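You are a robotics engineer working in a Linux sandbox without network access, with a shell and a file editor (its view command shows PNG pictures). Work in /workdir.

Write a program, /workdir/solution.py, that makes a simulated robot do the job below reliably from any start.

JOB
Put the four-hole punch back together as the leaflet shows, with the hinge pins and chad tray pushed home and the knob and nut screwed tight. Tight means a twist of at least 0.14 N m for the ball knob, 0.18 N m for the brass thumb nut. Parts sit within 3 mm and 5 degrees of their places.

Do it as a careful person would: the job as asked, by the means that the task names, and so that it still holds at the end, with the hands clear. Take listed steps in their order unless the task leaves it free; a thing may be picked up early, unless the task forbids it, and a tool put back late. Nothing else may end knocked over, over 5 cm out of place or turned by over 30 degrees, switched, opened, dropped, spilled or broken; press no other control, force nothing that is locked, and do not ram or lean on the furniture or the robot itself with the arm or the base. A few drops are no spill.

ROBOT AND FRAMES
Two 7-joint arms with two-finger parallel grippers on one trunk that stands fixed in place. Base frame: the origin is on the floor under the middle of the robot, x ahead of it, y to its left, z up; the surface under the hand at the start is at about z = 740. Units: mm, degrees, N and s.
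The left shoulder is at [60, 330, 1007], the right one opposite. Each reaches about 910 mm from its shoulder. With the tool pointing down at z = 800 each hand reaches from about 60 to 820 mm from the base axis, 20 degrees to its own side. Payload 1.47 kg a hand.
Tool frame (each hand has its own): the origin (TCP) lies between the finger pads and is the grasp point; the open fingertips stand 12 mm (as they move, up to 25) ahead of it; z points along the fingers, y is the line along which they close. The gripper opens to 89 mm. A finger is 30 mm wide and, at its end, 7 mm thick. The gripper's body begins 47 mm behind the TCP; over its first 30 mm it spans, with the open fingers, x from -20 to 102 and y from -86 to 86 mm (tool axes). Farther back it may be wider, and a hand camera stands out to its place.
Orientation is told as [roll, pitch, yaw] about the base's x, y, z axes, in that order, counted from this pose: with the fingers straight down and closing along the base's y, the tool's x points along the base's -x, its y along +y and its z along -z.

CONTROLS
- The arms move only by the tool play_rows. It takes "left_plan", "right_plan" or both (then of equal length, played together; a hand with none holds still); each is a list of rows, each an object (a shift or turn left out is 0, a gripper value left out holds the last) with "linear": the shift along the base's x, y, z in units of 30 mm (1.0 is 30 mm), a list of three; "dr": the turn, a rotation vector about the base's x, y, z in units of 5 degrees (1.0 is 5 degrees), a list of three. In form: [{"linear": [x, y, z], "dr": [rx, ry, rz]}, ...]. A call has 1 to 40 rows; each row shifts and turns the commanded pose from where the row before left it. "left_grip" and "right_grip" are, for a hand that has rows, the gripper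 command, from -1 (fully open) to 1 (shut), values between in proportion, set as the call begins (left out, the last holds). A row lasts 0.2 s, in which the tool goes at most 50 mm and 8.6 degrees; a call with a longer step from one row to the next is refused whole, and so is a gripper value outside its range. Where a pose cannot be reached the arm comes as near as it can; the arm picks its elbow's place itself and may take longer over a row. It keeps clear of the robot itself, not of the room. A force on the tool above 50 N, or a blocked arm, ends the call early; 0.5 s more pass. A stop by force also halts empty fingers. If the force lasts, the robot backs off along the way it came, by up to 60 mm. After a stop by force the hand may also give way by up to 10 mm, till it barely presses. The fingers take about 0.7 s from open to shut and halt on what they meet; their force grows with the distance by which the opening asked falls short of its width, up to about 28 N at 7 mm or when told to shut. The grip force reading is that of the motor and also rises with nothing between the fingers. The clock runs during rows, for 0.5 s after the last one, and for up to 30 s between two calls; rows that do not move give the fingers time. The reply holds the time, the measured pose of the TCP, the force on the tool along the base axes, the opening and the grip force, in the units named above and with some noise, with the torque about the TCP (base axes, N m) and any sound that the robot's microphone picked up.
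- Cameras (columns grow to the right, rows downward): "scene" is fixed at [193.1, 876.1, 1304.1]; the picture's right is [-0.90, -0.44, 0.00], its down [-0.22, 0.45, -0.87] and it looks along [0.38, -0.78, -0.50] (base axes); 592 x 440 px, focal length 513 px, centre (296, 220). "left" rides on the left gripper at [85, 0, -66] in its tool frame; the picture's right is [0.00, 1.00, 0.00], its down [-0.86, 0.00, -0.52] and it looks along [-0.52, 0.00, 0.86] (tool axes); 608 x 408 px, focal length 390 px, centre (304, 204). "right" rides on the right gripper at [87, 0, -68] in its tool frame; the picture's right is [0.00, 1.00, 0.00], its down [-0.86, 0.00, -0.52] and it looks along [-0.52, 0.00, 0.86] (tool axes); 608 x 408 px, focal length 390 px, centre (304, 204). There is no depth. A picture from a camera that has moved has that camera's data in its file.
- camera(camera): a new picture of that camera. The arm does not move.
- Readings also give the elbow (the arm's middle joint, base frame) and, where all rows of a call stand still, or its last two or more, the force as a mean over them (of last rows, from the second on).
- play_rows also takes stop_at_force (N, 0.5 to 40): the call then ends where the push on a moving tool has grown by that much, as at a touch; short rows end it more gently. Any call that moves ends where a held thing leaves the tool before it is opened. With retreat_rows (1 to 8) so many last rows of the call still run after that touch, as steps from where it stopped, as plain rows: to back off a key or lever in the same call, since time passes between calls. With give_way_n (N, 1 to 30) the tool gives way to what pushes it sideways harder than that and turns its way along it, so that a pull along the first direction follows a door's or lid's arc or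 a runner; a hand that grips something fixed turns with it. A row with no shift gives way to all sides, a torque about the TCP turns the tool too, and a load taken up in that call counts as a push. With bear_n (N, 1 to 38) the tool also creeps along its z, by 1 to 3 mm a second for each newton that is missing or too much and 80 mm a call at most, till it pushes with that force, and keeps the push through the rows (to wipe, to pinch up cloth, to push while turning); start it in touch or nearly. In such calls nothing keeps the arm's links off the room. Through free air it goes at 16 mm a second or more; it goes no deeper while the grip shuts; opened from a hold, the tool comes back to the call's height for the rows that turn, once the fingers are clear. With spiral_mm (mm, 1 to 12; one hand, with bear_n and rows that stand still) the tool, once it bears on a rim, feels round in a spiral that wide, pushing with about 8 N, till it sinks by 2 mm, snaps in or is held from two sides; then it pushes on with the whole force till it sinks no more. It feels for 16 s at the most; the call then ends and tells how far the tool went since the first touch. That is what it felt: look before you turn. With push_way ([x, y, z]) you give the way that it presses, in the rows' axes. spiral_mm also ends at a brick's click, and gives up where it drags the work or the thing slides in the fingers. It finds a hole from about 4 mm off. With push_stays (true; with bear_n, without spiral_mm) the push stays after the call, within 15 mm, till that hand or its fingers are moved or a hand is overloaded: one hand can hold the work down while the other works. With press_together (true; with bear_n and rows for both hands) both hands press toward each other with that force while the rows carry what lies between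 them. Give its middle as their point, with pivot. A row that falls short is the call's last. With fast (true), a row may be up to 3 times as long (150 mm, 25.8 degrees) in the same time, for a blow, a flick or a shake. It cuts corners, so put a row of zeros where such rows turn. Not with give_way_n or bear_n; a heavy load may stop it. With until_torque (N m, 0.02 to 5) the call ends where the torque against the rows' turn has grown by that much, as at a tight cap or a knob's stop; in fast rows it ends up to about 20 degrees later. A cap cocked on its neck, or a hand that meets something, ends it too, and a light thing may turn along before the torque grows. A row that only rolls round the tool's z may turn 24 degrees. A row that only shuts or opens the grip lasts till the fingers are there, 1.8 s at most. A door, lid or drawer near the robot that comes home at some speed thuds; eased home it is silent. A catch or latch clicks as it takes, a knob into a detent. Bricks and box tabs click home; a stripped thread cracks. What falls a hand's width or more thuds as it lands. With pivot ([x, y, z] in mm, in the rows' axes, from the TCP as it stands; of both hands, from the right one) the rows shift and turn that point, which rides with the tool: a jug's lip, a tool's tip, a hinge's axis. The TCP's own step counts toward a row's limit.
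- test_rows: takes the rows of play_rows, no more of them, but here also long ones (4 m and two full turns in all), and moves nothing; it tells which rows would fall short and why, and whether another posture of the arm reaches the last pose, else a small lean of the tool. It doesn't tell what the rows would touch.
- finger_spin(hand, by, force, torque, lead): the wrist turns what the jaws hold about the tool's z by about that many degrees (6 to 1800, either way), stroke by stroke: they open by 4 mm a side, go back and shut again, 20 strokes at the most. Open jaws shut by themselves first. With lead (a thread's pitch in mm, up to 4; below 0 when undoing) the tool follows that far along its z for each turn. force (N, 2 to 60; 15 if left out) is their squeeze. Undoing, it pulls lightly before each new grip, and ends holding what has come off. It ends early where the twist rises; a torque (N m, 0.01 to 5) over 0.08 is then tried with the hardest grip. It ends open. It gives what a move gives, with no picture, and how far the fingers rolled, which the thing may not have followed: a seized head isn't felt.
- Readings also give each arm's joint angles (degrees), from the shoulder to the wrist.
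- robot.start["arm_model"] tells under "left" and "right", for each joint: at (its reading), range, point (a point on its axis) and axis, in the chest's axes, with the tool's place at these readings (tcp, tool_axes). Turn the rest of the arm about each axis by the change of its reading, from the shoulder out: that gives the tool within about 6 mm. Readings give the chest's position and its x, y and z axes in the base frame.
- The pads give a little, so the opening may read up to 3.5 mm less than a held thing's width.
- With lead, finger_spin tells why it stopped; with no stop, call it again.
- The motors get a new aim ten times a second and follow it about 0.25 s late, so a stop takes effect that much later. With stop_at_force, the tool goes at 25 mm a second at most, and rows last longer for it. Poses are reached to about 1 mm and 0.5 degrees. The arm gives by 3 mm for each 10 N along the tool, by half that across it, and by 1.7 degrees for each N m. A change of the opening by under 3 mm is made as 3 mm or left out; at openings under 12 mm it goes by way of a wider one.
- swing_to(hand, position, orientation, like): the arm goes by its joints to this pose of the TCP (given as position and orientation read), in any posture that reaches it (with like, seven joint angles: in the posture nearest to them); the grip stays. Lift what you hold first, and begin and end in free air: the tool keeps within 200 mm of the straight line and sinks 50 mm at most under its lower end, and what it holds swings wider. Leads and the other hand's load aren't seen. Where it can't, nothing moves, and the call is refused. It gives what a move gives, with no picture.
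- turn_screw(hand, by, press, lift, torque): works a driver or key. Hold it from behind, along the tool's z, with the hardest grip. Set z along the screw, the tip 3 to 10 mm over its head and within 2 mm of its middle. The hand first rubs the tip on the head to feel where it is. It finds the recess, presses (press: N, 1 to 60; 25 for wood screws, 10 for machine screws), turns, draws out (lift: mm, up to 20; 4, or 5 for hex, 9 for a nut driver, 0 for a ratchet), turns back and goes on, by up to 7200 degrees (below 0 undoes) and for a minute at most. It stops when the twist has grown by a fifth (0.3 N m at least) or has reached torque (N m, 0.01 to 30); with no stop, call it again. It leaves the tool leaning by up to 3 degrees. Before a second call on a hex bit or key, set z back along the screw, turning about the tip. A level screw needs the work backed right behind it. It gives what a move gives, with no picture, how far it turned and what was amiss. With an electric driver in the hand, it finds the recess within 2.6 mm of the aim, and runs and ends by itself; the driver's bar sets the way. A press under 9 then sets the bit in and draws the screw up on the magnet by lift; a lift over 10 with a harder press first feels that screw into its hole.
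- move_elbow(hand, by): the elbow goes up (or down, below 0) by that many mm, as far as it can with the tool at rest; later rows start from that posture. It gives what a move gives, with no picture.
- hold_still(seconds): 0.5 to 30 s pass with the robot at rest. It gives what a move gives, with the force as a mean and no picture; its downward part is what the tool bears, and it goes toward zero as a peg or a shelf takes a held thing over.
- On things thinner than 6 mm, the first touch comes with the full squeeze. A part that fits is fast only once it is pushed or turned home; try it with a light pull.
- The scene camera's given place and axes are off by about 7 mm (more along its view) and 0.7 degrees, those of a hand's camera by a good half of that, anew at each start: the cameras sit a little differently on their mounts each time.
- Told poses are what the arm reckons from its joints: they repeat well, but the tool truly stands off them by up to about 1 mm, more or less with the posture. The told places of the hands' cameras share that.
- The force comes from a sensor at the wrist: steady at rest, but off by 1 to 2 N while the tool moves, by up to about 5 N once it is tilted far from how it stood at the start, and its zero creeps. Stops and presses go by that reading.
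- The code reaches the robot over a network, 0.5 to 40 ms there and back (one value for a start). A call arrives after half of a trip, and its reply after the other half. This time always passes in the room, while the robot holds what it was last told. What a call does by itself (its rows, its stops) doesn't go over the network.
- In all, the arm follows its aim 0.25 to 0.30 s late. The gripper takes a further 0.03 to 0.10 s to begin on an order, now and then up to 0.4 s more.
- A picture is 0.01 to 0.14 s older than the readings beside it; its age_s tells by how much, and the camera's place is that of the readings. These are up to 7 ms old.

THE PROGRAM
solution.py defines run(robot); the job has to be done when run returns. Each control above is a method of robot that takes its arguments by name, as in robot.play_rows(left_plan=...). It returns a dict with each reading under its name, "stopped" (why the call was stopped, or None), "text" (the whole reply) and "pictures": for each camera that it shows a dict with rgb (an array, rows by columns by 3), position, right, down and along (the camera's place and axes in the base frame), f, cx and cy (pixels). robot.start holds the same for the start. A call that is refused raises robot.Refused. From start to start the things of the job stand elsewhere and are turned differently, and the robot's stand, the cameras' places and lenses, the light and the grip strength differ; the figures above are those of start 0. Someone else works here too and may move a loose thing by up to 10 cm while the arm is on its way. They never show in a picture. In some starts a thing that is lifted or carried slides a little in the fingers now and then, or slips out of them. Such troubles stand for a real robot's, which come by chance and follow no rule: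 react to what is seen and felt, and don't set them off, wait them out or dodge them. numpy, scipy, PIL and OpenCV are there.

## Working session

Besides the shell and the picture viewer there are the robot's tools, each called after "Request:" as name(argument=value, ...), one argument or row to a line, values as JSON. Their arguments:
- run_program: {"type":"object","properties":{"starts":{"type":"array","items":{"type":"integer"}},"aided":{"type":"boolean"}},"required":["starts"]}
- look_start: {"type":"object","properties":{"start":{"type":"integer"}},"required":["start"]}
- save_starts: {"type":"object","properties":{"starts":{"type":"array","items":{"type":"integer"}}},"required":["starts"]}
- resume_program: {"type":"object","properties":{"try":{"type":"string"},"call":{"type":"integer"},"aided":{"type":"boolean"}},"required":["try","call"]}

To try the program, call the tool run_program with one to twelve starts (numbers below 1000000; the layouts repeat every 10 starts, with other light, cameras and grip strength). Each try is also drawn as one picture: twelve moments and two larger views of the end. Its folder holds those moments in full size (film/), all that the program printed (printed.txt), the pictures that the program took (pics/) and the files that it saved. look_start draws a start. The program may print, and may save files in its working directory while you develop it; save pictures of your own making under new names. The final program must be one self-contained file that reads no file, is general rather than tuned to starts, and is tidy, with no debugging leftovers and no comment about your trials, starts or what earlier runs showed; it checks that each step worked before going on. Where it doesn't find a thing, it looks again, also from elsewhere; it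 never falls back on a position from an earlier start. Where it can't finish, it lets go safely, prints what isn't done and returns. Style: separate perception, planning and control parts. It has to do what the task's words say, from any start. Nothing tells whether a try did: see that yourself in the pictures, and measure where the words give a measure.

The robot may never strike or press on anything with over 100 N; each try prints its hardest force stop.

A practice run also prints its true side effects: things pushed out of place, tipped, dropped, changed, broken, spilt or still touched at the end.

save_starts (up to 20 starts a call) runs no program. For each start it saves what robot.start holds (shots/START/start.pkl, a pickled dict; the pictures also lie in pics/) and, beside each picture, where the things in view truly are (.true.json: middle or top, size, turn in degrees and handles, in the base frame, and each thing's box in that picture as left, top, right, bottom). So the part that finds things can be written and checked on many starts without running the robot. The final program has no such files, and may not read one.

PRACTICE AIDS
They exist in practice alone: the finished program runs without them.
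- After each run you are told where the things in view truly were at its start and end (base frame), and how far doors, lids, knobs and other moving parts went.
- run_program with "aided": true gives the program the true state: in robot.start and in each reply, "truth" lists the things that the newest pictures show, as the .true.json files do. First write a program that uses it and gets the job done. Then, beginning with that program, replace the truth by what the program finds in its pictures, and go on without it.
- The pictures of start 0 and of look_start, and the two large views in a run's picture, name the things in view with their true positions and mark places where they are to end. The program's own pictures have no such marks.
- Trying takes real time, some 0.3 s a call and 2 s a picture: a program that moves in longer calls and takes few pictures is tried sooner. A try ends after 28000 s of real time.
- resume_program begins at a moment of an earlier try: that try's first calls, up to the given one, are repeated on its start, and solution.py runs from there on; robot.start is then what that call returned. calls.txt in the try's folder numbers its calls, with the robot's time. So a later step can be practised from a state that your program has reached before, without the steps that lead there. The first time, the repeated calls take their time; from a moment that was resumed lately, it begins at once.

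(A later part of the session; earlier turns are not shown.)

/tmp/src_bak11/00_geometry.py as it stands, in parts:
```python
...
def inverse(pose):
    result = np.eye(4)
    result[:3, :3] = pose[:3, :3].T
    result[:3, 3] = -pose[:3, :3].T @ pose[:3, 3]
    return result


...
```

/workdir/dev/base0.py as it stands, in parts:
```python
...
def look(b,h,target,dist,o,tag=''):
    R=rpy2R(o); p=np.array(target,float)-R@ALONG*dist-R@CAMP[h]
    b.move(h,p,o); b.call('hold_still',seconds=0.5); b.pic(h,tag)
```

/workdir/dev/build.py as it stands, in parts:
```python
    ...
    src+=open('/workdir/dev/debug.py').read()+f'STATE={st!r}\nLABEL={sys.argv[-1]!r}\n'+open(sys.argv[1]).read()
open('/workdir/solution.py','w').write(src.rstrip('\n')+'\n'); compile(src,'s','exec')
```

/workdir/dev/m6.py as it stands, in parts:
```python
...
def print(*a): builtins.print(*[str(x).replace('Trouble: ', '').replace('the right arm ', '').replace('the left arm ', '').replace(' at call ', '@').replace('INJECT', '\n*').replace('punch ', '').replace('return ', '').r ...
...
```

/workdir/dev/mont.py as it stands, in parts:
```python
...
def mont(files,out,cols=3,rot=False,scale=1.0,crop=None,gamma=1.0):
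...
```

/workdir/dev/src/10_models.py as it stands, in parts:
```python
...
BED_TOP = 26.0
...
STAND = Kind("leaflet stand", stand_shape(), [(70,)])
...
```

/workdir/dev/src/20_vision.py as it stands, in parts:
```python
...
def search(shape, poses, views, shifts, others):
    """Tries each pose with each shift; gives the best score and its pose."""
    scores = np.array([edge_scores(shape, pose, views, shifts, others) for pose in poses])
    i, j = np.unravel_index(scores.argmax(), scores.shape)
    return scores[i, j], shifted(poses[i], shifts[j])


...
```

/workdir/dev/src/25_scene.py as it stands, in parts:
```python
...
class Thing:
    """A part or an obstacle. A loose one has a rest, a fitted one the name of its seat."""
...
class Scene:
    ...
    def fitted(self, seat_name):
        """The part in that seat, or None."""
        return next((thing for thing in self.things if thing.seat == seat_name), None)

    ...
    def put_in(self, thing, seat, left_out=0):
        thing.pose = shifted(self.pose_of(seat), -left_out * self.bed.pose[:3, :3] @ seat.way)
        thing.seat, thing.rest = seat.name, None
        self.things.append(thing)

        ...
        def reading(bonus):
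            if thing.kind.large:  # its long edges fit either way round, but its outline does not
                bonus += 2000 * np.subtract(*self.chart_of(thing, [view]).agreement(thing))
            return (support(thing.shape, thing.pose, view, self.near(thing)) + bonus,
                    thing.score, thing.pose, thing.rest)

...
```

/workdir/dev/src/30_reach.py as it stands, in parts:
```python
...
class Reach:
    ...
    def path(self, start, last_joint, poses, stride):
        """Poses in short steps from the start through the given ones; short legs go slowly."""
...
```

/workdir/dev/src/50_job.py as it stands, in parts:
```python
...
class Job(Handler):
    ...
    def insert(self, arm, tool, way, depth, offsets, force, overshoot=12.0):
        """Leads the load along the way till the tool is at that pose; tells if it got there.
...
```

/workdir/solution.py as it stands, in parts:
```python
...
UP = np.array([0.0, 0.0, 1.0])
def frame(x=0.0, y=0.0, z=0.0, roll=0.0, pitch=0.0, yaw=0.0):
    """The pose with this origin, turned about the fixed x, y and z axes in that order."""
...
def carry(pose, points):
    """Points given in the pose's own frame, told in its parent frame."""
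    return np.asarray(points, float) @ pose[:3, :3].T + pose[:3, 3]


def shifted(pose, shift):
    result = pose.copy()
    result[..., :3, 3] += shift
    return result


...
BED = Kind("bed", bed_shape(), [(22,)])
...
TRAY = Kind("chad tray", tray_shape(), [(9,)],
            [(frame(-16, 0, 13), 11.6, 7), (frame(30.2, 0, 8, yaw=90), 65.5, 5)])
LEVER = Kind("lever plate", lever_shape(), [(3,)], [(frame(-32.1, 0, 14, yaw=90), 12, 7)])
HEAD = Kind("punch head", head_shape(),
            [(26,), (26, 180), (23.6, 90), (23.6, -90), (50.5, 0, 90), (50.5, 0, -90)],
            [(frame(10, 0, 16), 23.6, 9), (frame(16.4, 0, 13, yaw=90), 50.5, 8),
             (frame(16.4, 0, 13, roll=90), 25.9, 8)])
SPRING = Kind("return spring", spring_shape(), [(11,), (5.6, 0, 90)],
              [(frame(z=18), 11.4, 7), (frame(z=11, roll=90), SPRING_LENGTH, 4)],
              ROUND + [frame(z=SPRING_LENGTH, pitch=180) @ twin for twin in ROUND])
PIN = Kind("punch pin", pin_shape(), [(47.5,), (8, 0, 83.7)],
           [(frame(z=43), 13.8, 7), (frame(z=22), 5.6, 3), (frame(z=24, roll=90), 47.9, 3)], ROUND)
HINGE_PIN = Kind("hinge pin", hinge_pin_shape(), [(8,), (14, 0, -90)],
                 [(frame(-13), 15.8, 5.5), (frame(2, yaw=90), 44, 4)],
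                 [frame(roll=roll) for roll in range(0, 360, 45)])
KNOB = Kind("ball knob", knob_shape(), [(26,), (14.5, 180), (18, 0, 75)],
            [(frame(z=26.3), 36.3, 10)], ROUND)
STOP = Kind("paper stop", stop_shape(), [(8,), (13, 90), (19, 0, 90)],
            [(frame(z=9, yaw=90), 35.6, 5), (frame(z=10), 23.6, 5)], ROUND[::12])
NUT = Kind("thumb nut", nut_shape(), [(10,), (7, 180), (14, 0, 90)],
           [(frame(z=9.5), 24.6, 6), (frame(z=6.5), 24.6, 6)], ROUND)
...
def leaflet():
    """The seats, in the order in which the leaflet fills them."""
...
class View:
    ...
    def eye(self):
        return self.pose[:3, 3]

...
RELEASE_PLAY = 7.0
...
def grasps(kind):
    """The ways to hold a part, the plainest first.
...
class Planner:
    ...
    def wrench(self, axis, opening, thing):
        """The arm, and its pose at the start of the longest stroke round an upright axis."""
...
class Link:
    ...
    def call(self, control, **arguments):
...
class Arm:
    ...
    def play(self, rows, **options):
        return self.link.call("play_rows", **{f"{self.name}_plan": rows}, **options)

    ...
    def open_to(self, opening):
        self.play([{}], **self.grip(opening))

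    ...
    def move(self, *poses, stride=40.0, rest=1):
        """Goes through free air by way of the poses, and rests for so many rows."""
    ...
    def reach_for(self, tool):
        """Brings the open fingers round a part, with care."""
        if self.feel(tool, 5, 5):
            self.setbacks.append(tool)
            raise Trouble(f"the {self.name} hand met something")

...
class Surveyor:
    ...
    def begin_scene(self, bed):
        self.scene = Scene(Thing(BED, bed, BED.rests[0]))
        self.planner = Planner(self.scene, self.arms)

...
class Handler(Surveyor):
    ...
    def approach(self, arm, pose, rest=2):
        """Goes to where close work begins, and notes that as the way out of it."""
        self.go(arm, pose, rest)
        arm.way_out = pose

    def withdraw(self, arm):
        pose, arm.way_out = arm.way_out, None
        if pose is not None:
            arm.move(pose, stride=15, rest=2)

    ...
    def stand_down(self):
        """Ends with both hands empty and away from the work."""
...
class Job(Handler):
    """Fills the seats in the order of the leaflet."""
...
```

```bash
cd /workdir/runs; ls 055_start217; grep -n "torque" 055_start217/calls.txt | tail -8 | cut -c1-260; cat /workdir/dev/tries.py | head -30; sed -n '/^def leaflet/,/^$/p' /workdir/dev/src/10_models.py | head -40
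```

```text
calls.txt
film
film.png
pics
printed.txt
solution.py
import glob,re,sys
for f in sorted(glob.glob(f'/workdir/runs/{sys.argv[1]}*/trace.txt')):
    out=''; ins=False
    for l in open(f):
        m=re.match(r'\[\d+\] ===== (.*)',l)
        if m: out+=' '+(m[1].split()[-2][:2] if m[1][-1].isdigit() else m[1].split()[-1][:4])
        if ' insert [' in l: ins=True
        elif '_grip' in l or '=====' in l: ins=False
        elif ins and 'stop_at_force' in l and '14.0}' not in l: out+='.'
    print(f.split('/')[-2][9:],out)
def leaflet():
    """The seats, in the order in which the leaflet fills them."""
    spring_foot = HEAD_HEIGHT - COUNTERBORE
    heads = [Seat(f"{HEAD.name} {number}", HEAD, frame(0, y, BED_TOP), 17)
             for number, y in enumerate(DIES, 1)]
    seats = heads + [Seat(f"{kind.name} {number}", kind, frame(z=z), depth, base=head.name)
                     for kind, z, depth in (
                         (SPRING, spring_foot, COUNTERBORE),
                         (PIN, spring_foot + SPRING_LENGTH - PIN_SHANK, PIN_SHANK))
                     for number, head in enumerate(heads, 1)]
    seats.append(Seat(LEVER.name, LEVER, frame(HINGE_X, 0, HINGE_Z - LEVER_BORE), 25))
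    seats += [Seat(f"{name} hinge pin", HINGE_PIN,
                   frame(HINGE_X, side * POST_OUTSIDE, HINGE_Z + 0.5, yaw=-90 * side), 24,
                   (0, -side, 0))
              for name, side in (("right", -1), ("left", 1))]
    return seats + [Seat(KNOB.name, KNOB, frame(KNOB_X, 0, LEVER_THICK), 17, base=LEVER.name),
                    Seat(STOP.name, STOP, frame(STUD_X, STUD_Y, BED_TOP), STUD_TOP - BED_TOP),
                    Seat(NUT.name, NUT, frame(STUD_X, STUD_Y, BED_TOP + 14), 14),
                    Seat(TRAY.name, TRAY, frame(BED_FRONT, 0, SLOT_FLOOR), 63, (1, 0, 0))]
```

```bash
cd /workdir/runs; python - <<'EOF'
import glob,sys
sys.path.insert(0,'/workdir/dev')
from mont import mont
fs=[]
for d in sorted(glob.glob('05[45]_start*')):
    fs.append(sorted(glob.glob(d+'/film/11_*'))[0])
from PIL import Image
print(Image.open(fs[0]).size)
mont(fs,'/workdir/pics/m.png',4,crop=(120,110,470,340),scale=1.3,gamma=0.75)
EOF
```

```text
(640, 400)
```

View /workdir/pics/m.png

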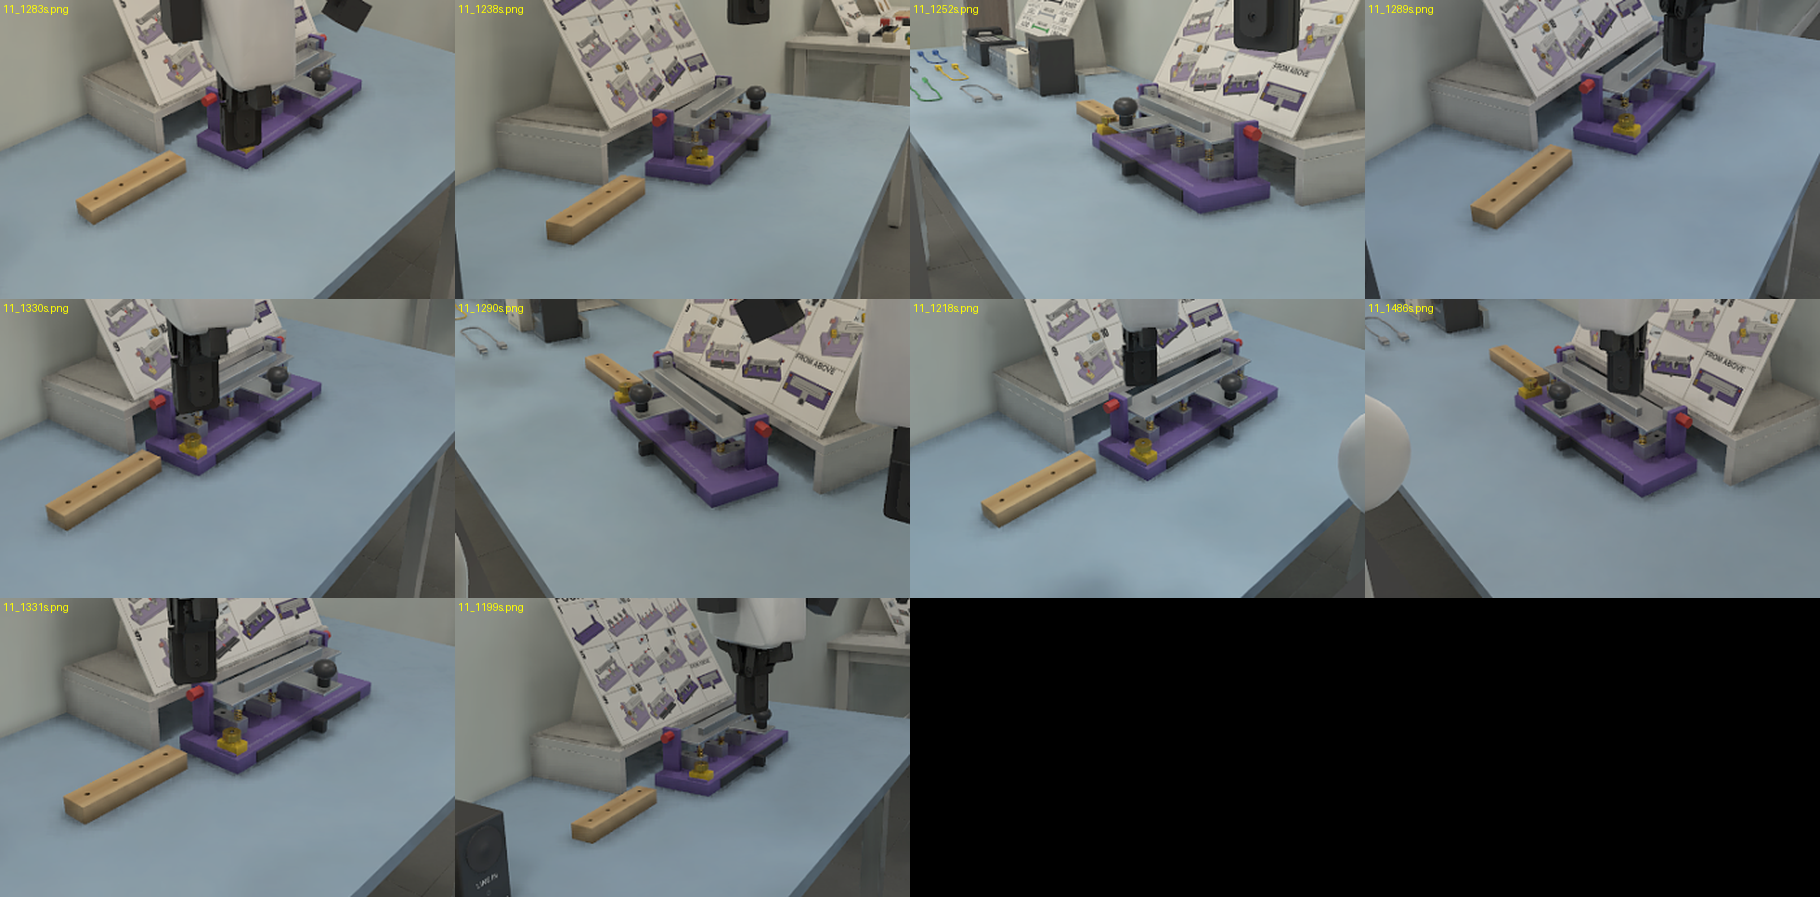

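```bash
cd /workdir/runs; tail -n 130 055_start217/calls.txt | head -40 | cut -c1-150; for d in 054_start210 054_start211 055_start217; do ls $d/pics/*.png | tail -7 | xargs -n1 basename | tr '\n' ' '; echo; done; python - <<'EOF'
import glob,sys
sys.path.insert(0,'/workdir/dev')
from mont import mont
fs=[]
for d in ['054_start210','054_start211','055_start217']:
    fs+=sorted(glob.glob(d+'/pics/*.png'))[-5:-1]
mont(fs,'/workdir/pics/m.png',4,scale=0.78,gamma=0.8)
EOF
```

```text
719 1236.8 s play_rows
720 1239.1 s play_rows
721 1240.8 s play_rows
722 1243.0 s play_rows
723 1244.7 s play_rows
724 1246.8 s play_rows
725 1248.5 s play_rows
726 1250.7 s play_rows
727 1252.6 s play_rows
728 1254.8 s play_rows
729 1256.6 s play_rows
730 1258.7 s play_rows
731 1260.7 s play_rows
732 1262.8 s play_rows
733 1264.5 s play_rows
734 1266.7 s play_rows
735 1268.4 s play_rows
736 1270.6 s play_rows
737 1272.3 s play_rows
738 1274.4 s play_rows
739 1276.2 s play_rows
740 1278.3 s play_rows
741 1280.0 s play_rows
742 1282.2 s play_rows
743 1283.9 s play_rows
744 1286.0 s play_rows
745 1287.8 s play_rows
746 1289.9 s play_rows
747 1291.7 s play_rows
748 1293.4 s play_rows
749 1295.1 s play_rows
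750 1297.0 s play_rows
751 1298.9 s play_rows
752 1301.0 s play_rows
753 1303.1 s play_rows
754 1305.5 s play_rows
755 1307.2 s play_rows
756 1309.3 s play_rows
757 1311.1 s play_rows
758 1313.0 s play_rows
654_left.png 657_left.png 662_left.png 736_left.png 740_left.png 749_left.png 760_right.png 
652_right.png 655_right.png 660_right.png 737_right.png 742_right.png 752_right.png 763_left.png 
751_right.png 756_right.png 834_right.png 839_right.png 843_right.png 852_right.png 864_left.png 
```

View /workdir/pics/m.png

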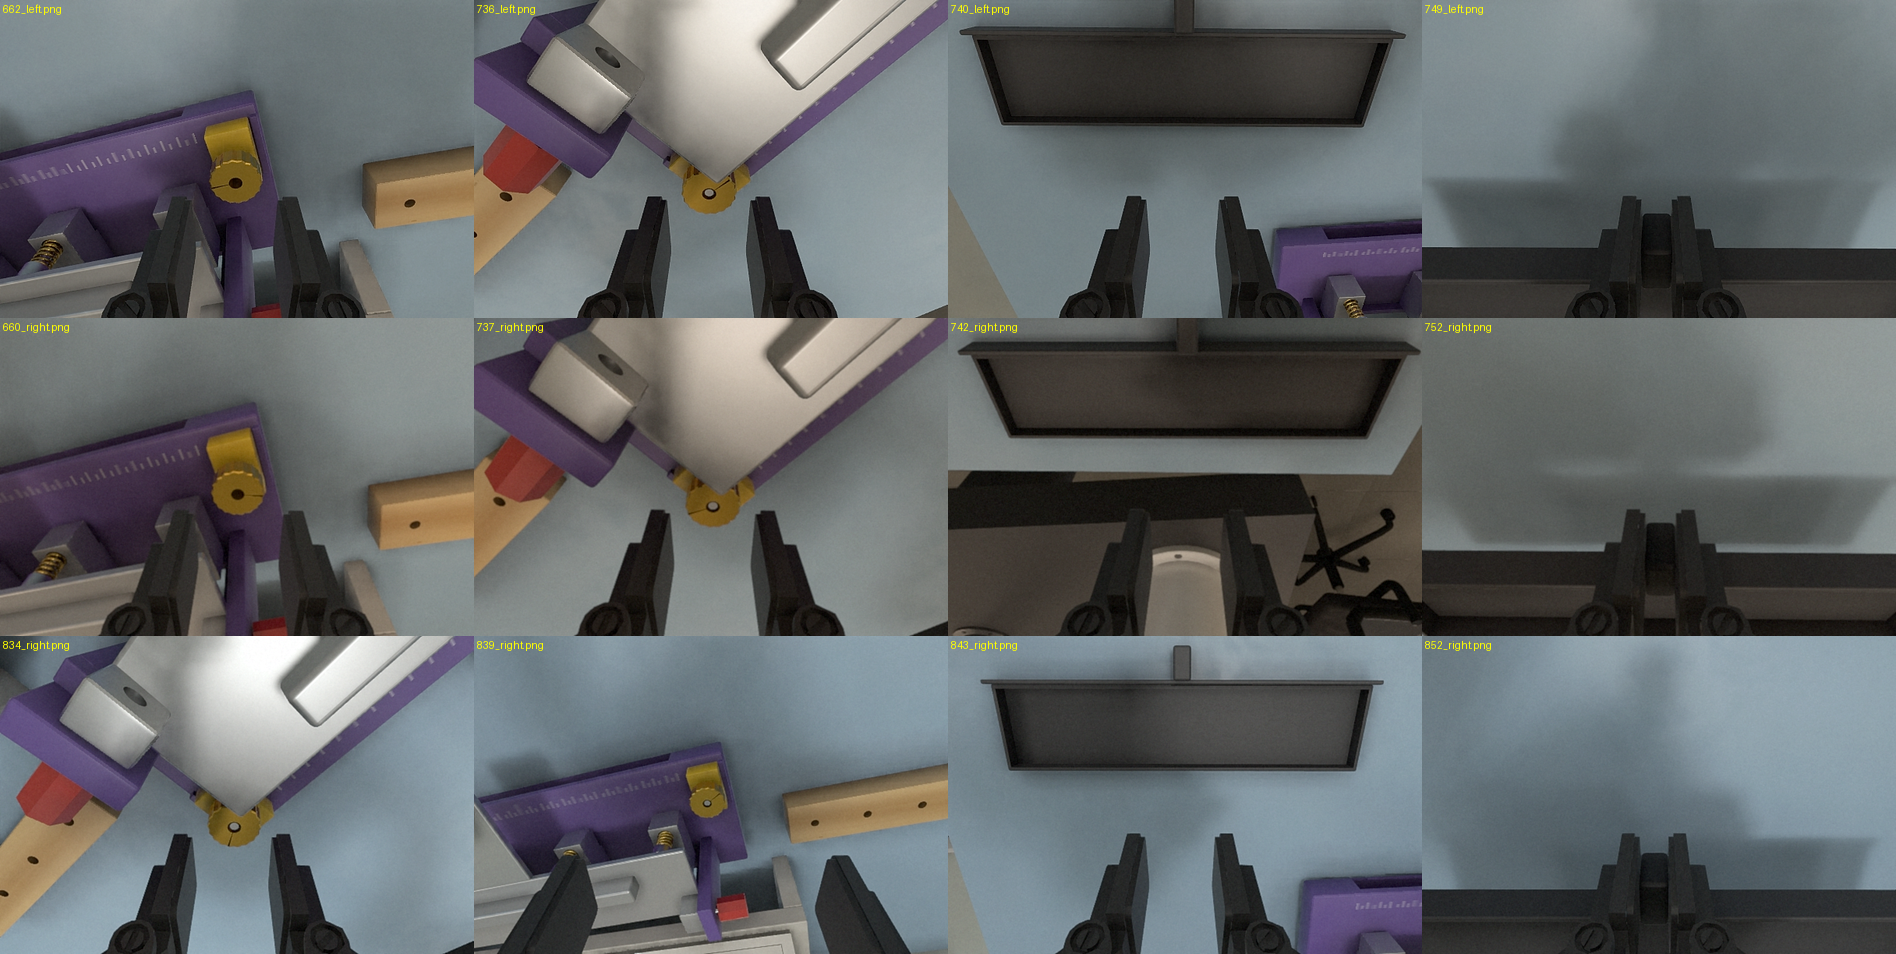

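```bash
cd /workdir; cmp solution.py /tmp/sol_v14.py && cmp solution.py runs/055_start219/solution.py && cmp solution.py runs/054_start210/solution.py && echo "same file as tested"
cat > /tmp/chk.py <<'EOF'
import sys; sys.path.insert(0,'/workdir'); sys.dont_write_bytecode=True
from solution import *
D={
210:"B 619 12 790 -91;H 629 -28 776 -90;H 630 52 776 -90;H 628 -108 776 -91;L 596 13 827 -91;G 657 161 830;S 591 173 770 -91;T 583 14 753 -91;K 546 14 839",
211:"B 542 -76 784 -91;H 553 -36 770 -90;P 538 44 786;H 555 44 770 -90;R 538 43 789;P 533 -196 786;H 550 -196 770 -90;R 534 -196 789;H 552 -116 770 -90;R 537 -37 789;L 519 -75 821 -91;G 581 73 824;G 575 -226 824;S 514 85 764 89;T 506 -76 747 -91;K 469 -74 833",
212:"B 529 160 790 -83;H 544 121 776 -82;R 537 39 795;H 554 42 776 -82;R 528 118 795;P 528 119 792;H 525 280 776 -83;P 537 39 792;H 535 200 776 -82;L 507 158 827 -83;G 547 312 830;G 582 16 830;S 480 316 770 -83;T 493 156 753 -83;K 457 152 839;N 480 316 785",
213:"B 554 28 795 -91;H 566 68 782 -90;H 564 -13 782 -90;R 550 147 800;H 567 148 782 -90;R 549 68 800;L 532 29 832 -91;G 593 177 836;S 526 189 776 89;T 518 29 759 -91;K 481 30 845;N 526 189 790",
214:"B 615 48 786 -91;H 624 -72 772 -92;H 625 8 772 -90;R 610 88 791;P 610 168 788;H 626 88 772 -90;R 611 168 791;H 627 168 772 -90;L 593 49 823 -91;G 653 197 826;S 586 209 766 -91;T 579 50 749 -91;K 542 50 835;N 586 209 781",
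215:"B 520 134 782 -91;H 531 175 769 -91;R 513 95 787;H 532 255 769 -92;R 511 15 787;H 529 14 769 -91;P 513 95 784;H 530 94 769 -90;P 512 15 784;L 497 135 820 -91;G 554 -15 823;S 491 295 763 89;T 483 135 746 -91;K 447 135 832;N 491 295 777",
216:"B 549 173 802 -86;H 550 293 789 -85;H 556 213 789 -84;H 562 134 789 -86;R 539 212 807;H 568 54 789 -85;R 533 292 807;P 533 292 804;L 526 171 839 -86;G 573 324 843;S 505 330 782 95;T 512 169 765 -86;K 476 168 852;N 505 330 797",
217:"B 551 -154 796 -91;H 564 -34 782 -92;R 547 -33 801;H 559 -275 782 -90;R 542 -274 801;P 547 -34 798;H 562 -115 782 -90;P 542 -275 798;H 561 -195 782 -92;R 544 -194 801;P 544 -194 798;L 529 -153 833 -91;G 584 -304 836;G 590 -6 836;S 523 7 776 89;T 515 -153 759 -91",
218:"B 603 36 793 -87;H 612 77 780 -87;R 591 155 798;H 615 -3 780 -87;P 591 155 795;H 608 156 780 -86;H 619 -83 780 -87;R 595 75 798;P 595 76 795;L 580 36 830 -87;G 632 187 834;S 565 195 774 -87;T 566 35 757 -87;K 530 34 843;N 565 195 788",
219:"B 590 -96 800 -95;H 611 23 787 -95;R 594 24 805;H 604 -57 787 -95;P 573 -215 802;H 597 -137 787 -95;R 573 -215 805;H 590 -217 787 -95;P 594 24 802;L 567 -93 837 -95;G 639 50 841;G 613 -248 841;S 574 66 780 85;T 554 -93 763 -95;K 517 -89 850;N 573 67 795"}
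K=dict(H=HEAD,R=SPRING,P=PIN,L=LEVER,G=HINGE_PIN,S=STOP,T=TRAY,K=KNOB,N=NUT)
mid=lambda k:(k.shape.corners.min(0)+k.shape.corners.max(0))/2
P={}
for s in leaflet(): P[s.name]=(P[s.base] if s.base else np.eye(4))@s.place
err={k:[] for k in K}; ang=[]
for n,t in D.items():
    it=[(x.split()[0],np.array(x.split()[1:],float)) for x in t.split(';')]
    b=it[0][1]; B=frame(*b[:3],yaw=b[3]+90)@frame(*-mid(BED))
    for k,v in it[1:]:
        p=carry(inverse(B),v[:3])
        err[k].append(min((p-carry(P[s.name],mid(s.kind)) for s in leaflet() if s.kind is K[k]),key=np.linalg.norm))
        if len(v)>3: ang.append(abs((v[3]-b[3]+90)%180-90))
for k,e in err.items():
    e=np.array(e); print('%-14s n=%2d worst %.1f mm, mean offset %s'%(K[k].name,len(e),np.linalg.norm(e,axis=1).max(),e.mean(0).round(1)))
print('worst turn',max(ang))
EOF
python /tmp/chk.py; grep "torque grew" runs/053_start194/trace.txt | sed 's/.*until_torque.: \([0-9.]*\).* M \(\[[^]]*\]\).*/limit \1 moment \2/'
```

```text
same file as tested
punch head     n=38 worst 2.7 mm, mean offset [-0.4 -0.   1.6]
return spring  n=20 worst 2.4 mm, mean offset [-0.8 -0.3  1.1]
punch pin      n=15 worst 2.6 mm, mean offset [-1.  -0.1  1.5]
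lever plate    n=10 worst 2.1 mm, mean offset [-1.3  0.6  0. ]
hinge pin      n=14 worst 2.1 mm, mean offset [-0.6  0.2  0.1]
paper stop     n=10 worst 2.8 mm, mean offset [-0.4 -0.1  1.5]
chad tray      n=10 worst 2.3 mm, mean offset [-0.7  0.3  0.9]
ball knob      n= 9 worst 2.7 mm, mean offset [-1.5  0.7 -1.5]
thumb nut      n= 7 worst 3.1 mm, mean offset [-0.6  0.   1.7]
worst turn 2.0
limit 0.12 moment [-0.04, 0.15, -0.17]
limit 0.28 moment [0.07, 0.06, -0.18]
limit 0.28 moment [0.05, 0.06, -0.1]
limit 0.12 moment [0.17, 0.04, -0.15]
limit 0.28 moment [0.12, 0.11, -0.02]
limit 0.28 moment [0.1, 0.1, -0.11]
```

```bash
cd /workdir; grep "torque grew" runs/053_start194/trace.txt | sed -n 2p | sed 's/.* el //' | cut -c1-500
cat >> /tmp/chk.py <<'EOF'
# table height from the heads that stand on the table at the start
h0={210:750,211:744,212:750,213:756,214:746,215:743,216:762,217:756,218:754,219:760}
d=[float(D[n].split()[3])-(h0[n]-mid(HEAD)[2]) for n in D]
print('bed middle over table: true %.1f, model %.1f'%(np.mean(d),mid(BED)[2]))
print('heads rose by %.1f, bed top %.1f'%(np.mean([float(D[n].split(';')[1].split()[3])-h0[n] for n in D]),BED_TOP))
for k,e in err.items(): print(K[k].name, np.linalg.norm(np.array(e)+[0,0,np.mean(d)-mid(BED)[2]],axis=1).max().round(1), end='; ')
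EOF
python /tmp/chk.py | tail -3; echo; grep -n "def put_in" -A8 dev/src/25_scene.py; grep -n "^HEAD = " -A2 dev/src/10_models.py; grep -n "def head_shape" -A10 dev/src/10_models.py
cp /tmp/sol_v14.py solution.py; cat >> solution.py <<'EOF'


def run(robot):
    job = Job(robot)
    mid = (BED.shape.corners.min(0) + BED.shape.corners.max(0)) / 2
    job.begin_scene(frame(590, -96, 800, yaw=-95 + 90) @ frame(*-mid))
    job.scene.things.append(Thing(STAND, job.scene.bed.pose @ frame(60)))
    for seat in leaflet():
        job.scene.put_in(Thing(seat.kind, None), seat)
    for seat in leaflet():
        if not seat.thread:
            continue
        thing = job.scene.fitted(seat.name)
        grasp = grasps(seat.kind)[0]
        wide = grasp.width + RELEASE_PLAY + 2
        axis = (thing.pose @ inverse(grasp.held))[:3, 3] + 2 * UP
        axis[:2] = (517, -89) if seat.kind is KNOB else (573.5, 66.5)
        arm, tool, stroke = job.planner.wrench(axis, wide - 2, thing)
        tool = tool @ frame(yaw=stroke / 2)
        arm.open_to(wide)
        job.approach(arm, shifted(tool, 30 * UP))
        def turned():
            r = job.link.call("camera", camera=arm.name)
            return [str(t)[:150] for t in r["truth"] if seat.kind.name in str(t)][:1]
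        print(seat.name, "before", turned())
        arm.reach_for(tool)
        zero = job.link.call("hold_still", seconds=1)[arm.name + "_moment"][2]
        arm.open_to(0)
        log = []
        for i in range(24):
            arm.play([{"dr": (arm.aim[:3, 2] * 0.3 / 5).tolist()}, {}])
            log.append(round(zero - arm.reading("moment")[2], 2))
            if log[-1] > 0.24:
                break
        print(" twist per 0.3 degree step", log)
        arm.open_to(wide)
        arm.aim = arm.pose
        job.withdraw(arm)
        print(seat.name, "after", turned())
    job.stand_down()
EOF
```

```text
1256.0 {'stopped': 'stopped in row 10 (left hand): the torque grew by the amount asked; the commanded pose is now the measured one'}
bed middle over table: true 52.7, model 54.1
heads rose by 26.2, bed top 26.0
punch head 1.8; return spring 2.2; punch pin 2.2; lever plate 2.6; hinge pin 2.3; paper stop 2.6; chad tray 2.2; ball knob 3.9; thumb nut 2.6; 
256:    def put_in(self, thing, seat, left_out=0):
257-        thing.pose = shifted(self.pose_of(seat), -left_out * self.bed.pose[:3, :3] @ seat.way)
258-        thing.seat, thing.rest = seat.name, None
259-        self.things.append(thing)
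260-
261-    def settle(self, thing, views, radius=4):
262-        """Fits a thing that rests on the table to the views that show it best, and scores it."""
263-        views = [view for view in views if thing.shown(view) > (0.12 if thing.kind.large else 0.6)]
264-        views.sort(key=lambda view: -thing.shown(view) * view.scale(thing.centre))
159:HEAD = Kind("punch head", head_shape(),
160-            [(26,), (26, 180), (23.6, 90), (23.6, -90), (50.5, 0, 90), (50.5, 0, -90)],
161-            [(frame(10, 0, 16), 23.6, 9), (frame(16.4, 0, 13, yaw=90), 50.5, 8),
49:def head_shape():
50-    return Shape([box((-8.8, 41.7), (-11.8, 11.8), (3, HEAD_HEIGHT), "grey"),
51-                  box((12.1, 41.7), (-11.8, 11.8), (0, 3))],
52-                 rim(6.25, frame(z=HEAD_HEIGHT)) + rim(4.1, frame(DOWEL_X, 0, HEAD_HEIGHT))
53-                 + rim(3.3, frame(z=3, roll=180)) + rim(4.1, frame(DOWEL_X, roll=180)))
54-
55-
56-def spring_shape():
57-    return Shape([lathe([(5.6, 0), (5.6, SPRING_LENGTH)], "yellow")], step=1.2)
58-
59-
```

Request:
resume_program(
  try="055_start219",
  call=715,
  aided=true,
)

```text
start 219: the program crashed; ended at 1199 s after 0 calls; force stops 0; side effects: none; picture: runs/056_start219/film.png
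truly, at the start (base frame, mm): punch bed middle [590.0, -96.0, 800.0], turned -95.0 degrees; punch head middle [543.0, -326.0, 760.0], turned 4.0 degrees; return spring middle [493.0, 354.0, 758.0], turned -103.0 degrees; punch pin middle [722.0, 220.0, 771.0], turned -146.0 degrees; punch head middle [529.0, -440.0, 760.0], turned 130.0 degrees; return spring middle [515.0, -17.0, 758.0], turned -82.0 degrees; punch pin middle [794.0, 268.0, 771.0], turned -101.0 degrees; punch head middle [498.0, -516.0, 760.0], turned 31.0 degrees; return spring middle [717.0, 396.0, 758.0], turned -82.0 degrees; punch pin middle [714.0, 154.0, 771.0], turned -140.0 degrees; punch head middle [661.0, -438.0, 760.0], turned 162.0 degrees; return spring middle [534.0, 118.0, 758.0], turned 68.0 degrees; punch pin middle [725.0, 362.0, 771.0], turned -174.0 degrees; punch lever plate middle [440.0, 176.0, 759.0], turned -95.0 degrees; hinge pin middle [364.0, -1.0, 755.0], turned -34.0 degrees; hinge pin middle [469.0, -18.0, 755.0], turned 14.0 degrees
truly, at the end (base frame, mm): punch bed middle [590.0, -96.0, 800.0], turned -95.0 degrees; punch head middle [611.0, 23.0, 787.0], turned -95.0 degrees; return spring middle [594.0, 24.0, 805.0], turned -122.0 degrees; punch pin middle [587.0, -56.0, 802.0], turned -165.0 degrees; punch head middle [604.0, -57.0, 787.0], turned -95.0 degrees; return spring middle [580.0, -135.0, 805.0], turned -72.0 degrees; punch pin middle [573.0, -215.0, 802.0], turned -136.0 degrees; punch head middle [597.0, -137.0, 787.0], turned -95.0 degrees; punch pin middle [580.0, -135.0, 802.0], turned -71.0 degrees; punch head middle [590.0, -217.0, 787.0], turned -95.0 degrees; return spring middle [587.0, -56.0, 805.0], turned 63.0 degrees; punch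 pin middle [594.0, 24.0, 802.0], turned 151.0 degrees; punch lever plate middle [567.0, -93.0, 837.0], turned -95.0 degrees; hinge pin middle [639.0, 50.0, 841.0], turned 4.0 degrees; hinge pin middle [613.0, -248.0, 841.0], turned 6.0 degrees; paper stop middle [574.0, 66.0, 780.0], turned 85.0 degrees
Traceback (most recent call last):
  File "solution.py", line 2738, in run
    job = Job(robot)
  File "solution.py", line 2454, in __init__
    super().__init__(robot)
    ~~~~~~~~~~~~~~~~^^^^^^^
  File "solution.py", line 2151, in __init__
    self.arms = [Arm(self.link, name) for name in ("right", "left")]
                 ~~~^^^^^^^^^^^^^^^^^
  File "solution.py", line 1974, in __init__
    self.camera = Camera(start["pictures"][name], self.pose)
                         ~~~~~~~~~~~~~~~~~^^^^^^
KeyError: 'right'
```

```bash
cd /workdir; cp /tmp/sol_v14.py solution.py; cmp solution.py runs/055_start219/solution.py && echo "final file restored"
```

```text
final file restored
```

```bash
cd /workdir; cp runs/056_start219/solution.py solution.py; python - <<'EOF'
s=open('/workdir/solution.py').read()
old="    job = Job(robot)\n    mid ="
assert s.count(old)==1
s=s.replace(old,"    robot.start['pictures'] = {n: robot.camera(camera=n)['pictures'][n] for n in ('left', 'right')}\n"+old)
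open('/workdir/solution.py','w').write(s)
EOF
```

```text
(no output)
```

Request:
resume_program(
  try="055_start219",
  call=715,
  aided=true,
)

```text
start 219: the program ran to its end; ended at 1278 s after 74 calls; force stops 0; side effects: none; picture: runs/057_start219/film.png
truly, at the start (base frame, mm): punch bed middle [590.0, -96.0, 800.0], turned -95.0 degrees; punch head middle [543.0, -326.0, 760.0], turned 4.0 degrees; return spring middle [493.0, 354.0, 758.0], turned -103.0 degrees; punch pin middle [722.0, 220.0, 771.0], turned -146.0 degrees; punch head middle [529.0, -440.0, 760.0], turned 130.0 degrees; return spring middle [515.0, -17.0, 758.0], turned -82.0 degrees; punch pin middle [794.0, 268.0, 771.0], turned -101.0 degrees; punch head middle [498.0, -516.0, 760.0], turned 31.0 degrees; return spring middle [717.0, 396.0, 758.0], turned -82.0 degrees; punch pin middle [714.0, 154.0, 771.0], turned -140.0 degrees; punch head middle [661.0, -438.0, 760.0], turned 162.0 degrees; return spring middle [534.0, 118.0, 758.0], turned 68.0 degrees; punch pin middle [725.0, 362.0, 771.0], turned -174.0 degrees; punch lever plate middle [440.0, 176.0, 759.0], turned -95.0 degrees; hinge pin middle [364.0, -1.0, 755.0], turned -34.0 degrees; hinge pin middle [469.0, -18.0, 755.0], turned 14.0 degrees
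truly, at the end (base frame, mm): punch bed middle [590.0, -96.0, 800.0], turned -95.0 degrees; punch head middle [611.0, 23.0, 787.0], turned -95.0 degrees; return spring middle [594.0, 24.0, 805.0], turned -122.0 degrees; punch head middle [604.0, -57.0, 787.0], turned -95.0 degrees; punch head middle [597.0, -137.0, 787.0], turned -95.0 degrees; punch head middle [590.0, -217.0, 787.0], turned -95.0 degrees; punch lever plate middle [567.0, -94.0, 837.0], turned -95.0 degrees; hinge pin middle [639.0, 50.0, 841.0], turned 4.0 degrees; paper stop middle [574.0, 66.0, 780.0], turned 85.0 degrees; chad tray middle [554.0, -93.0, 763.0], turned -95.0 degrees; ball knob middle [517.0, -89.0, 849.0], turned 14.0 degrees; brass thumb nut middle [573.0, 67.0, 795.0], turned 157.0 degrees; grey printer plug middle [512.0, 544.0, 753.0], turned 175.0 degrees; grey printer plug middle [556.0, 540.0, 753.0], turned 175.0 degrees; grey printer lead middle [543.0, 643.0, 750.0]; desk speaker middle [686.0, 531.0, 811.0], turned -95.0 degrees
ball knob before ["{'name': 'ball knob', 'centre': [517.0, -89.0, 850.0], 'size': [36.0, 36.0, 40.0], 'yaw': 14.0, 'tilt': 1, 'foot_top_z': [829.0, 870.0]}"]
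 twist per 0.3 degree step [-0.01, -0.16, -0.18, -0.22, -0.24, -0.21, -0.47, -0.47, -0.46, -0.46, -0.48, -0.47, -0.46, -0.44, -0.46, -0.47, -0.47, -0.46, -0.41, -0.4, -0.45, -0.44, -0.42, -0.44]
ball knob after ["{'name': 'ball knob', 'centre': [518.0, -89.0, 850.0], 'size': [36.0, 36.0, 40.0], 'yaw': 14.0, 'tilt': 1, 'foot_top_z': [829.0, 870.0]}"]
thumb nut before ["{'name': 'brass thumb nut', 'centre': [573.0, 67.0, 795.0], 'size': [25.0, 24.0, 15.0], 'yaw': 157.0, 'tilt': 0, 'foot_top_z': [787.0, 802.0]}"]
 twist per 0.3 degree step [-0.04, -0.07, 0.12, -0.04, 0.04, -0.03, -0.03, -0.02, 0.1, 0.01, 0.12, -0.03, 0.07, 0.09, 0.15, -0.02, 0.04, -0.02, 0.06, 0.0, 0.15, 0.03, -0.11, 0.09]
thumb nut after ["{'name': 'brass thumb nut', 'centre': [573.0, 67.0, 795.0], 'size': [25.0, 24.0, 15.0], 'yaw': 157.0, 'tilt': 0, 'foot_top_z': [787.0, 802.0]}"]
```

```bash
cd /workdir; cp /tmp/sol_v14.py solution.py; cmp solution.py runs/055_start219/solution.py && echo "final file restored"
```

```text
final file restored
```

```bash
cd /workdir; cp runs/057_start219/solution.py solution.py; python - <<'EOF'
s=open('/workdir/solution.py').read()
s=s.replace("        if not seat.thread:\n            continue\n        thing = job","        if seat.kind is not NUT:\n            continue\n        thing = job")
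a=s.index("        log = []\n"); 
s=s[:a]+'''        log = []
        for i in range(30):
            arm.play([{"dr": (arm.aim[:3, 2] * 1.5 / 5).tolist()}, {}])
            m = [arm.reading("moment")[2] - zero]
            for _ in range(3):
                m.append(job.link.call("hold_still", seconds=0.5)[arm.name + "_moment"][2] - zero)
            log.append("%.2f(%.2f)" % (np.mean(m), np.std(m)))
        print(" twist per 1.5 degree step", *log, arm.opening, arm.reading("finger_force"), arm.force)
        arm.open_to(wide)
        print(seat.name, "after steps", turned())
        arm.aim = arm.pose
        arm.move(tool)
        r = job.link.call("finger_spin", hand=arm.name, by=60, force=28, torque=0.2, lead=0.01)
        print({k: v for k, v in r.items() if not k.startswith(("left", "right", "chest")) and k not in ("text", "pictures", "truth")})
        print(seat.name, "after spin", turned())
        arm.aim = arm.pose
        job.withdraw(arm)
    job.stand_down()
'''
open('/workdir/solution.py','w').write(s)
EOF
```

```text
(no output)
```

Request:
resume_program(
  try="055_start219",
  call=715,
  aided=true,
)

```text
start 219: the program ran to its end; ended at 1352 s after 139 calls; force stops 0; side effects: none; picture: runs/058_start219/film.png
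truly, at the start (base frame, mm): punch bed middle [590.0, -96.0, 800.0], turned -95.0 degrees; punch head middle [543.0, -326.0, 760.0], turned 4.0 degrees; return spring middle [493.0, 354.0, 758.0], turned -103.0 degrees; punch pin middle [722.0, 220.0, 771.0], turned -146.0 degrees; punch head middle [529.0, -440.0, 760.0], turned 130.0 degrees; return spring middle [515.0, -17.0, 758.0], turned -82.0 degrees; punch pin middle [794.0, 268.0, 771.0], turned -101.0 degrees; punch head middle [498.0, -516.0, 760.0], turned 31.0 degrees; return spring middle [717.0, 396.0, 758.0], turned -82.0 degrees; punch pin middle [714.0, 154.0, 771.0], turned -140.0 degrees; punch head middle [661.0, -438.0, 760.0], turned 162.0 degrees; return spring middle [534.0, 118.0, 758.0], turned 68.0 degrees; punch pin middle [725.0, 362.0, 771.0], turned -174.0 degrees; punch lever plate middle [440.0, 176.0, 759.0], turned -95.0 degrees; hinge pin middle [364.0, -1.0, 755.0], turned -34.0 degrees; hinge pin middle [469.0, -18.0, 755.0], turned 14.0 degrees
truly, at the end (base frame, mm): punch bed middle [590.0, -96.0, 800.0], turned -95.0 degrees; punch head middle [611.0, 23.0, 787.0], turned -95.0 degrees; punch head middle [604.0, -57.0, 787.0], turned -95.0 degrees; punch head middle [597.0, -137.0, 787.0], turned -95.0 degrees; punch head middle [590.0, -217.0, 787.0], turned -95.0 degrees; punch lever plate middle [567.0, -93.0, 837.0], turned -95.0 degrees; hinge pin middle [639.0, 50.0, 841.0], turned 4.0 degrees; paper stop middle [574.0, 66.0, 780.0], turned 85.0 degrees; chad tray middle [554.0, -93.0, 763.0], turned -95.0 degrees; ball knob middle [517.0, -89.0, 849.0], turned 14.0 degrees; brass thumb nut middle [573.0, 67.0, 795.0], turned 152.0 degrees; grey printer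 plug middle [512.0, 544.0, 753.0], turned 175.0 degrees; grey printer plug middle [556.0, 540.0, 753.0], turned 175.0 degrees; grey printer lead middle [543.0, 643.0, 750.0]; desk speaker middle [686.0, 531.0, 811.0], turned -95.0 degrees
thumb nut before ["{'name': 'brass thumb nut', 'centre': [573.0, 67.0, 795.0], 'size': [25.0, 24.0, 15.0], 'yaw': 157.0, 'tilt': 0, 'foot_top_z': [787.0, 802.0]}"]
 twist per 1.5 degree step -0.02(0.06) -0.04(0.08) -0.11(0.08) -0.07(0.05) 0.03(0.07) 0.14(0.05) 0.12(0.06) 0.15(0.05) 0.19(0.11) 0.18(0.09) 0.17(0.07) 0.19(0.04) 0.14(0.05) 0.15(0.06) 0.12(0.06) 0.12(0.07) 0.10(0.08) 0.13(0.05) 0.10(0.07) 0.07(0.08) 0.10(0.05) 0.03(0.06) 0.07(0.05) 0.07(0.03) 0.04(0.06) 0.04(0.04) 0.02(0.04) 0.01(0.03) -0.03(0.05) -0.03(0.03) 24.8 19.9 [ 0.6 -1.2  0.1]
thumb nut after steps ["{'name': 'brass thumb nut', 'centre': [573.0, 67.0, 795.0], 'size': [25.0, 24.0, 15.0], 'yaw': 152.0, 'tilt': 0, 'foot_top_z': [787.0, 802.0]}"]
{'stopped': 'the twist at the wrist rose to the torque asked for', 't': 1346.7, 'fingers rolled': 15.0, 'strokes': 2}
thumb nut after spin ["{'name': 'brass thumb nut', 'centre': [573.0, 67.0, 795.0], 'size': [25.0, 24.0, 15.0], 'yaw': 152.0, 'tilt': 0, 'foot_top_z': [787.0, 802.0]}"]
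```

```bash
cd /workdir; cp /tmp/sol_v14.py solution.py; cmp solution.py runs/055_start219/solution.py && echo "final file restored"
```

```text
final file restored
```

```bash
cd /workdir; awk '{ if ($1>=600) printf "%d:%.1f%s ", $1, $2-p, ($4=="play_rows"?"":substr($4,1,1)); p=$2 }' runs/055_start219/calls.txt; echo; grep -l "finger_spin" dev/*.py runs/*/solution.py | head; grep -h "finger " runs/0[01]*/trace.txt 2>/dev/null | head -5 | cut -c1-300
```

```text
600:1.7 601:1.9 602:1.8 603:2.1 604:1.8 605:1.7 606:2.2 607:1.7 608:2.1 609:1.8 610:1.7 611:1.7 612:2.2 613:1.7 614:2.3 615:1.7 616:1.8 617:1.8 618:2.2 619:1.7 620:2.4 621:2.1 622:1.7 623:2.2 624:1.8 625:1.7 626:1.9 627:2.2 628:1.7 629:1.8 630:1.7 631:1.7 632:1.9 633:1.5 634:1.8 635:1.9 636:1.7 637:1.8 638:1.7 639:1.8 640:2.1 641:1.9 642:2.0 643:1.7 644:1.7 645:2.2 646:2.5 647:1.7 648:3.6 649:1.1 650:2.7 651:1.3 652:1.6 653:0.0c 654:1.1 655:0.3t 656:5.4 657:0.0c 658:1.3m 659:0.0t 660:2.3 661:2.0 662:0.9 663:1.2 664:0.7t 665:8.6 666:1.7 667:0.0c 668:1.8 669:2.6 670:0.9 671:1.8 672:3.0 673:0.1t 674:2.9 675:0.1t 676:3.9 677:0.0c 678:0.3t 679:2.3 680:2.0 681:1.1 682:0.9 683:1.4 684:2.5 685:1.0 686:2.3 687:0.9 688:2.2 689:0.9 690:1.4 691:0.8 692:0.0t 693:3.2 694:0.9 695:6.3 696:1.8 697:0.8 698:0.0t 699:4.7 700:1.3m 701:0.1t 702:2.9 703:1.0 704:6.8 705:1.7 706:1.2 707:0.1t 708:3.3 709:0.1t 710:3.5 711:0.9 712:6.9 713:1.7 714:0.1t 715:3.2 
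runs/012_start61/solution.py
runs/014_start61/solution.py
runs/015_start61/solution.py
runs/016_start61/solution.py
runs/017_start61/solution.py
runs/018_start61/solution.py
runs/019_start61/solution.py
runs/058_start219/solution.py
[291] 533.0 finger l 0 {'hand': 'left', 'by': 1800, 'force': 15, 'torque': 0.25, 'lead': 1.0} [467.9, -73.1, 873.1] [0.4, -0.2, -56.4] F [-0.4, 0.6, 0.2] M [-0.09, -0.05, -0.01] w 52.8 0.3 j7 -173.5 el 1231.2 {'fingers rolled': 940.0, 'strokes': 6}
[293] 595.5 finger l 0 {'hand': 'left', 'by': 1800, 'force': 15, 'torque': 0.25, 'lead': 1.0} [467.9, -73.9, 873.1] [1.0, -0.3, -56.6] F [-0.6, 0.6, -0.2] M [-0.08, -0.09, 0.0] w 52.4 0.0 j7 -172.4 el 1229.0 {'fingers rolled': 900.0, 'strokes': 6}
[295] 631.2 finger l 0 {'hand': 'left', 'by': 1800, 'force': 15, 'torque': 0.25, 'lead': 1.0} [467.8, -74.1, 871.7] [-0.8, -1.5, 36.0] F [-0.6, 0.5, -0.1] M [-0.07, -0.09, 0.01] w 53.6 0.0 j7 -86.3 el 1244.0 {'stopped': 'the twist at the wrist rose to the torque asked for', 'fingers rolled': 315.0, 
[329] 737.5 finger l 0 {'hand': 'left', 'by': 1800, 'force': 15, 'torque': 0.25, 'lead': 1.0} [502.5, 71.6, 839.8] [2.6, -0.9, -78.3] F [-0.8, 0.1, 0.2] M [0.0, -0.13, -0.01] w 0.0 22.7 j7 134.7 el 1274.1 {'stopped': 'the grip shut on nothing', 'fingers rolled': 65.0, 'strokes': 2}
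```

```bash
cd /workdir; python - <<'EOF'
import glob,re
for f in sorted(glob.glob('runs/04[3-9]*/trace.txt')+glob.glob('runs/05*/trace.txt')):
    cur=None; out={}
    for l in open(f):
        m=re.search(r'===== finish (ball knob|thumb nut)',l)
        if m: cur=m[1][-4:]
        if 'torque grew' in l:
            r=re.search(r'stopped in row (\d+)',l)[1]; M=re.search(r' M \[[^,]*, [^,]*, ([^\]]*)\] w (\S+) (\S+)',l)
            out.setdefault(cur,[]).append(f'r{r}/{M[1]}'); ff=M[3]
        elif "'until_torque': 0.28" in l: out.setdefault(cur,[]).append('-')
    if out: print(f.split('/')[1], 'F',ff, *(k+' '+' '.join(v)+' |' for k,v in out.items()))
EOF
```

```text
043_start163 F 27.5 knob r5/-0.15 r12/-0.15 r4/-0.04 |  nut r5/-0.11 r7/-0.04 r8/-0.2 |
043_start167 F 27.2 knob r5/-0.15 r12/-0.06 r3/-0.17 |  nut r5/-0.02 r8/-0.13 r9/-0.19 |
045_start170 F 28.0 knob r5/-0.04 r12/-0.16 r4/-0.21 |  nut r4/-0.13 r15/-0.02 r15/-0.12 |
045_start172 F 27.8 knob r5/-0.14 r12/-0.06 r3/-0.14 |
045_start174 F 28.1 knob r5/-0.08 r14/-0.15 r3/-0.1 |  nut r4/-0.14 r11/0.05 r12/-0.16 |
045_start177 F 27.5 knob r5/-0.16 r12/-0.16 r4/-0.13 |  nut r5/0.01 r9/-0.2 r9/-0.17 |
045_start178 F 28.0 knob r5/-0.15 r11/-0.21 r4/-0.11 |
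046_start180 F 27.8 knob r5/-0.11 r11/-0.19 r4/-0.12 |  nut r4/-0.15 r4/0.01 r3/0.0 |
046_start182 F 28.0 knob r5/-0.02 r11/-0.01 r3/-0.15 |  nut r5/-0.1 r9/0.07 r9/-0.21 |
046_start184 F 22.4 knob r5/-0.14 r12/-0.19 r4/-0.2 |  nut r4/-0.24 r12/-0.1 r13/-0.19 |
046_start187 F 28.3 knob r5/-0.17 r10/-0.11 r4/-0.17 |  nut r5/-0.11 r8/-0.19 r8/-0.09 |
046_start188 F 27.4 knob r4/-0.21 r9/-0.15 r4/-0.12 |  nut r5/-0.26 r4/-0.13 r4/-0.13 |
048_start192 F 27.4 knob r5/-0.12 r11/-0.17 r4/-0.1 |  nut r5/-0.14 r9/-0.1 r9/-0.12 |
048_start195 F 28.1 knob r5/-0.13 r11/-0.06 r3/0.01 |  nut r5/-0.11 r12/-0.18 r12/-0.1 |
048_start196 F 27.6 knob r5/-0.13 r11/-0.25 r4/-0.19 |  nut r5/0.01 r4/-0.04 r4/-0.14 |
048_start199 F 27.5 knob r4/-0.2 r11/-0.15 r4/-0.2 |
049_start199 F 27.4  nut r5/-0.02 r6/-0.15 r6/-0.1 |
052_start190 F 19.7 knob r5/-0.14 r11/0.02 r3/-0.16 |  nut r5/-0.11 r8/-0.02 r8/-0.06 |
052_start202 F 28.7 knob r5/-0.02 r13/-0.07 r4/-0.18 |  nut r5/-0.01 r14/-0.16 r14/-0.12 |
053_start194 F 27.9 knob r5/-0.17 r10/-0.18 r3/-0.1 |  nut r4/-0.15 r4/-0.02 r3/-0.11 |
```

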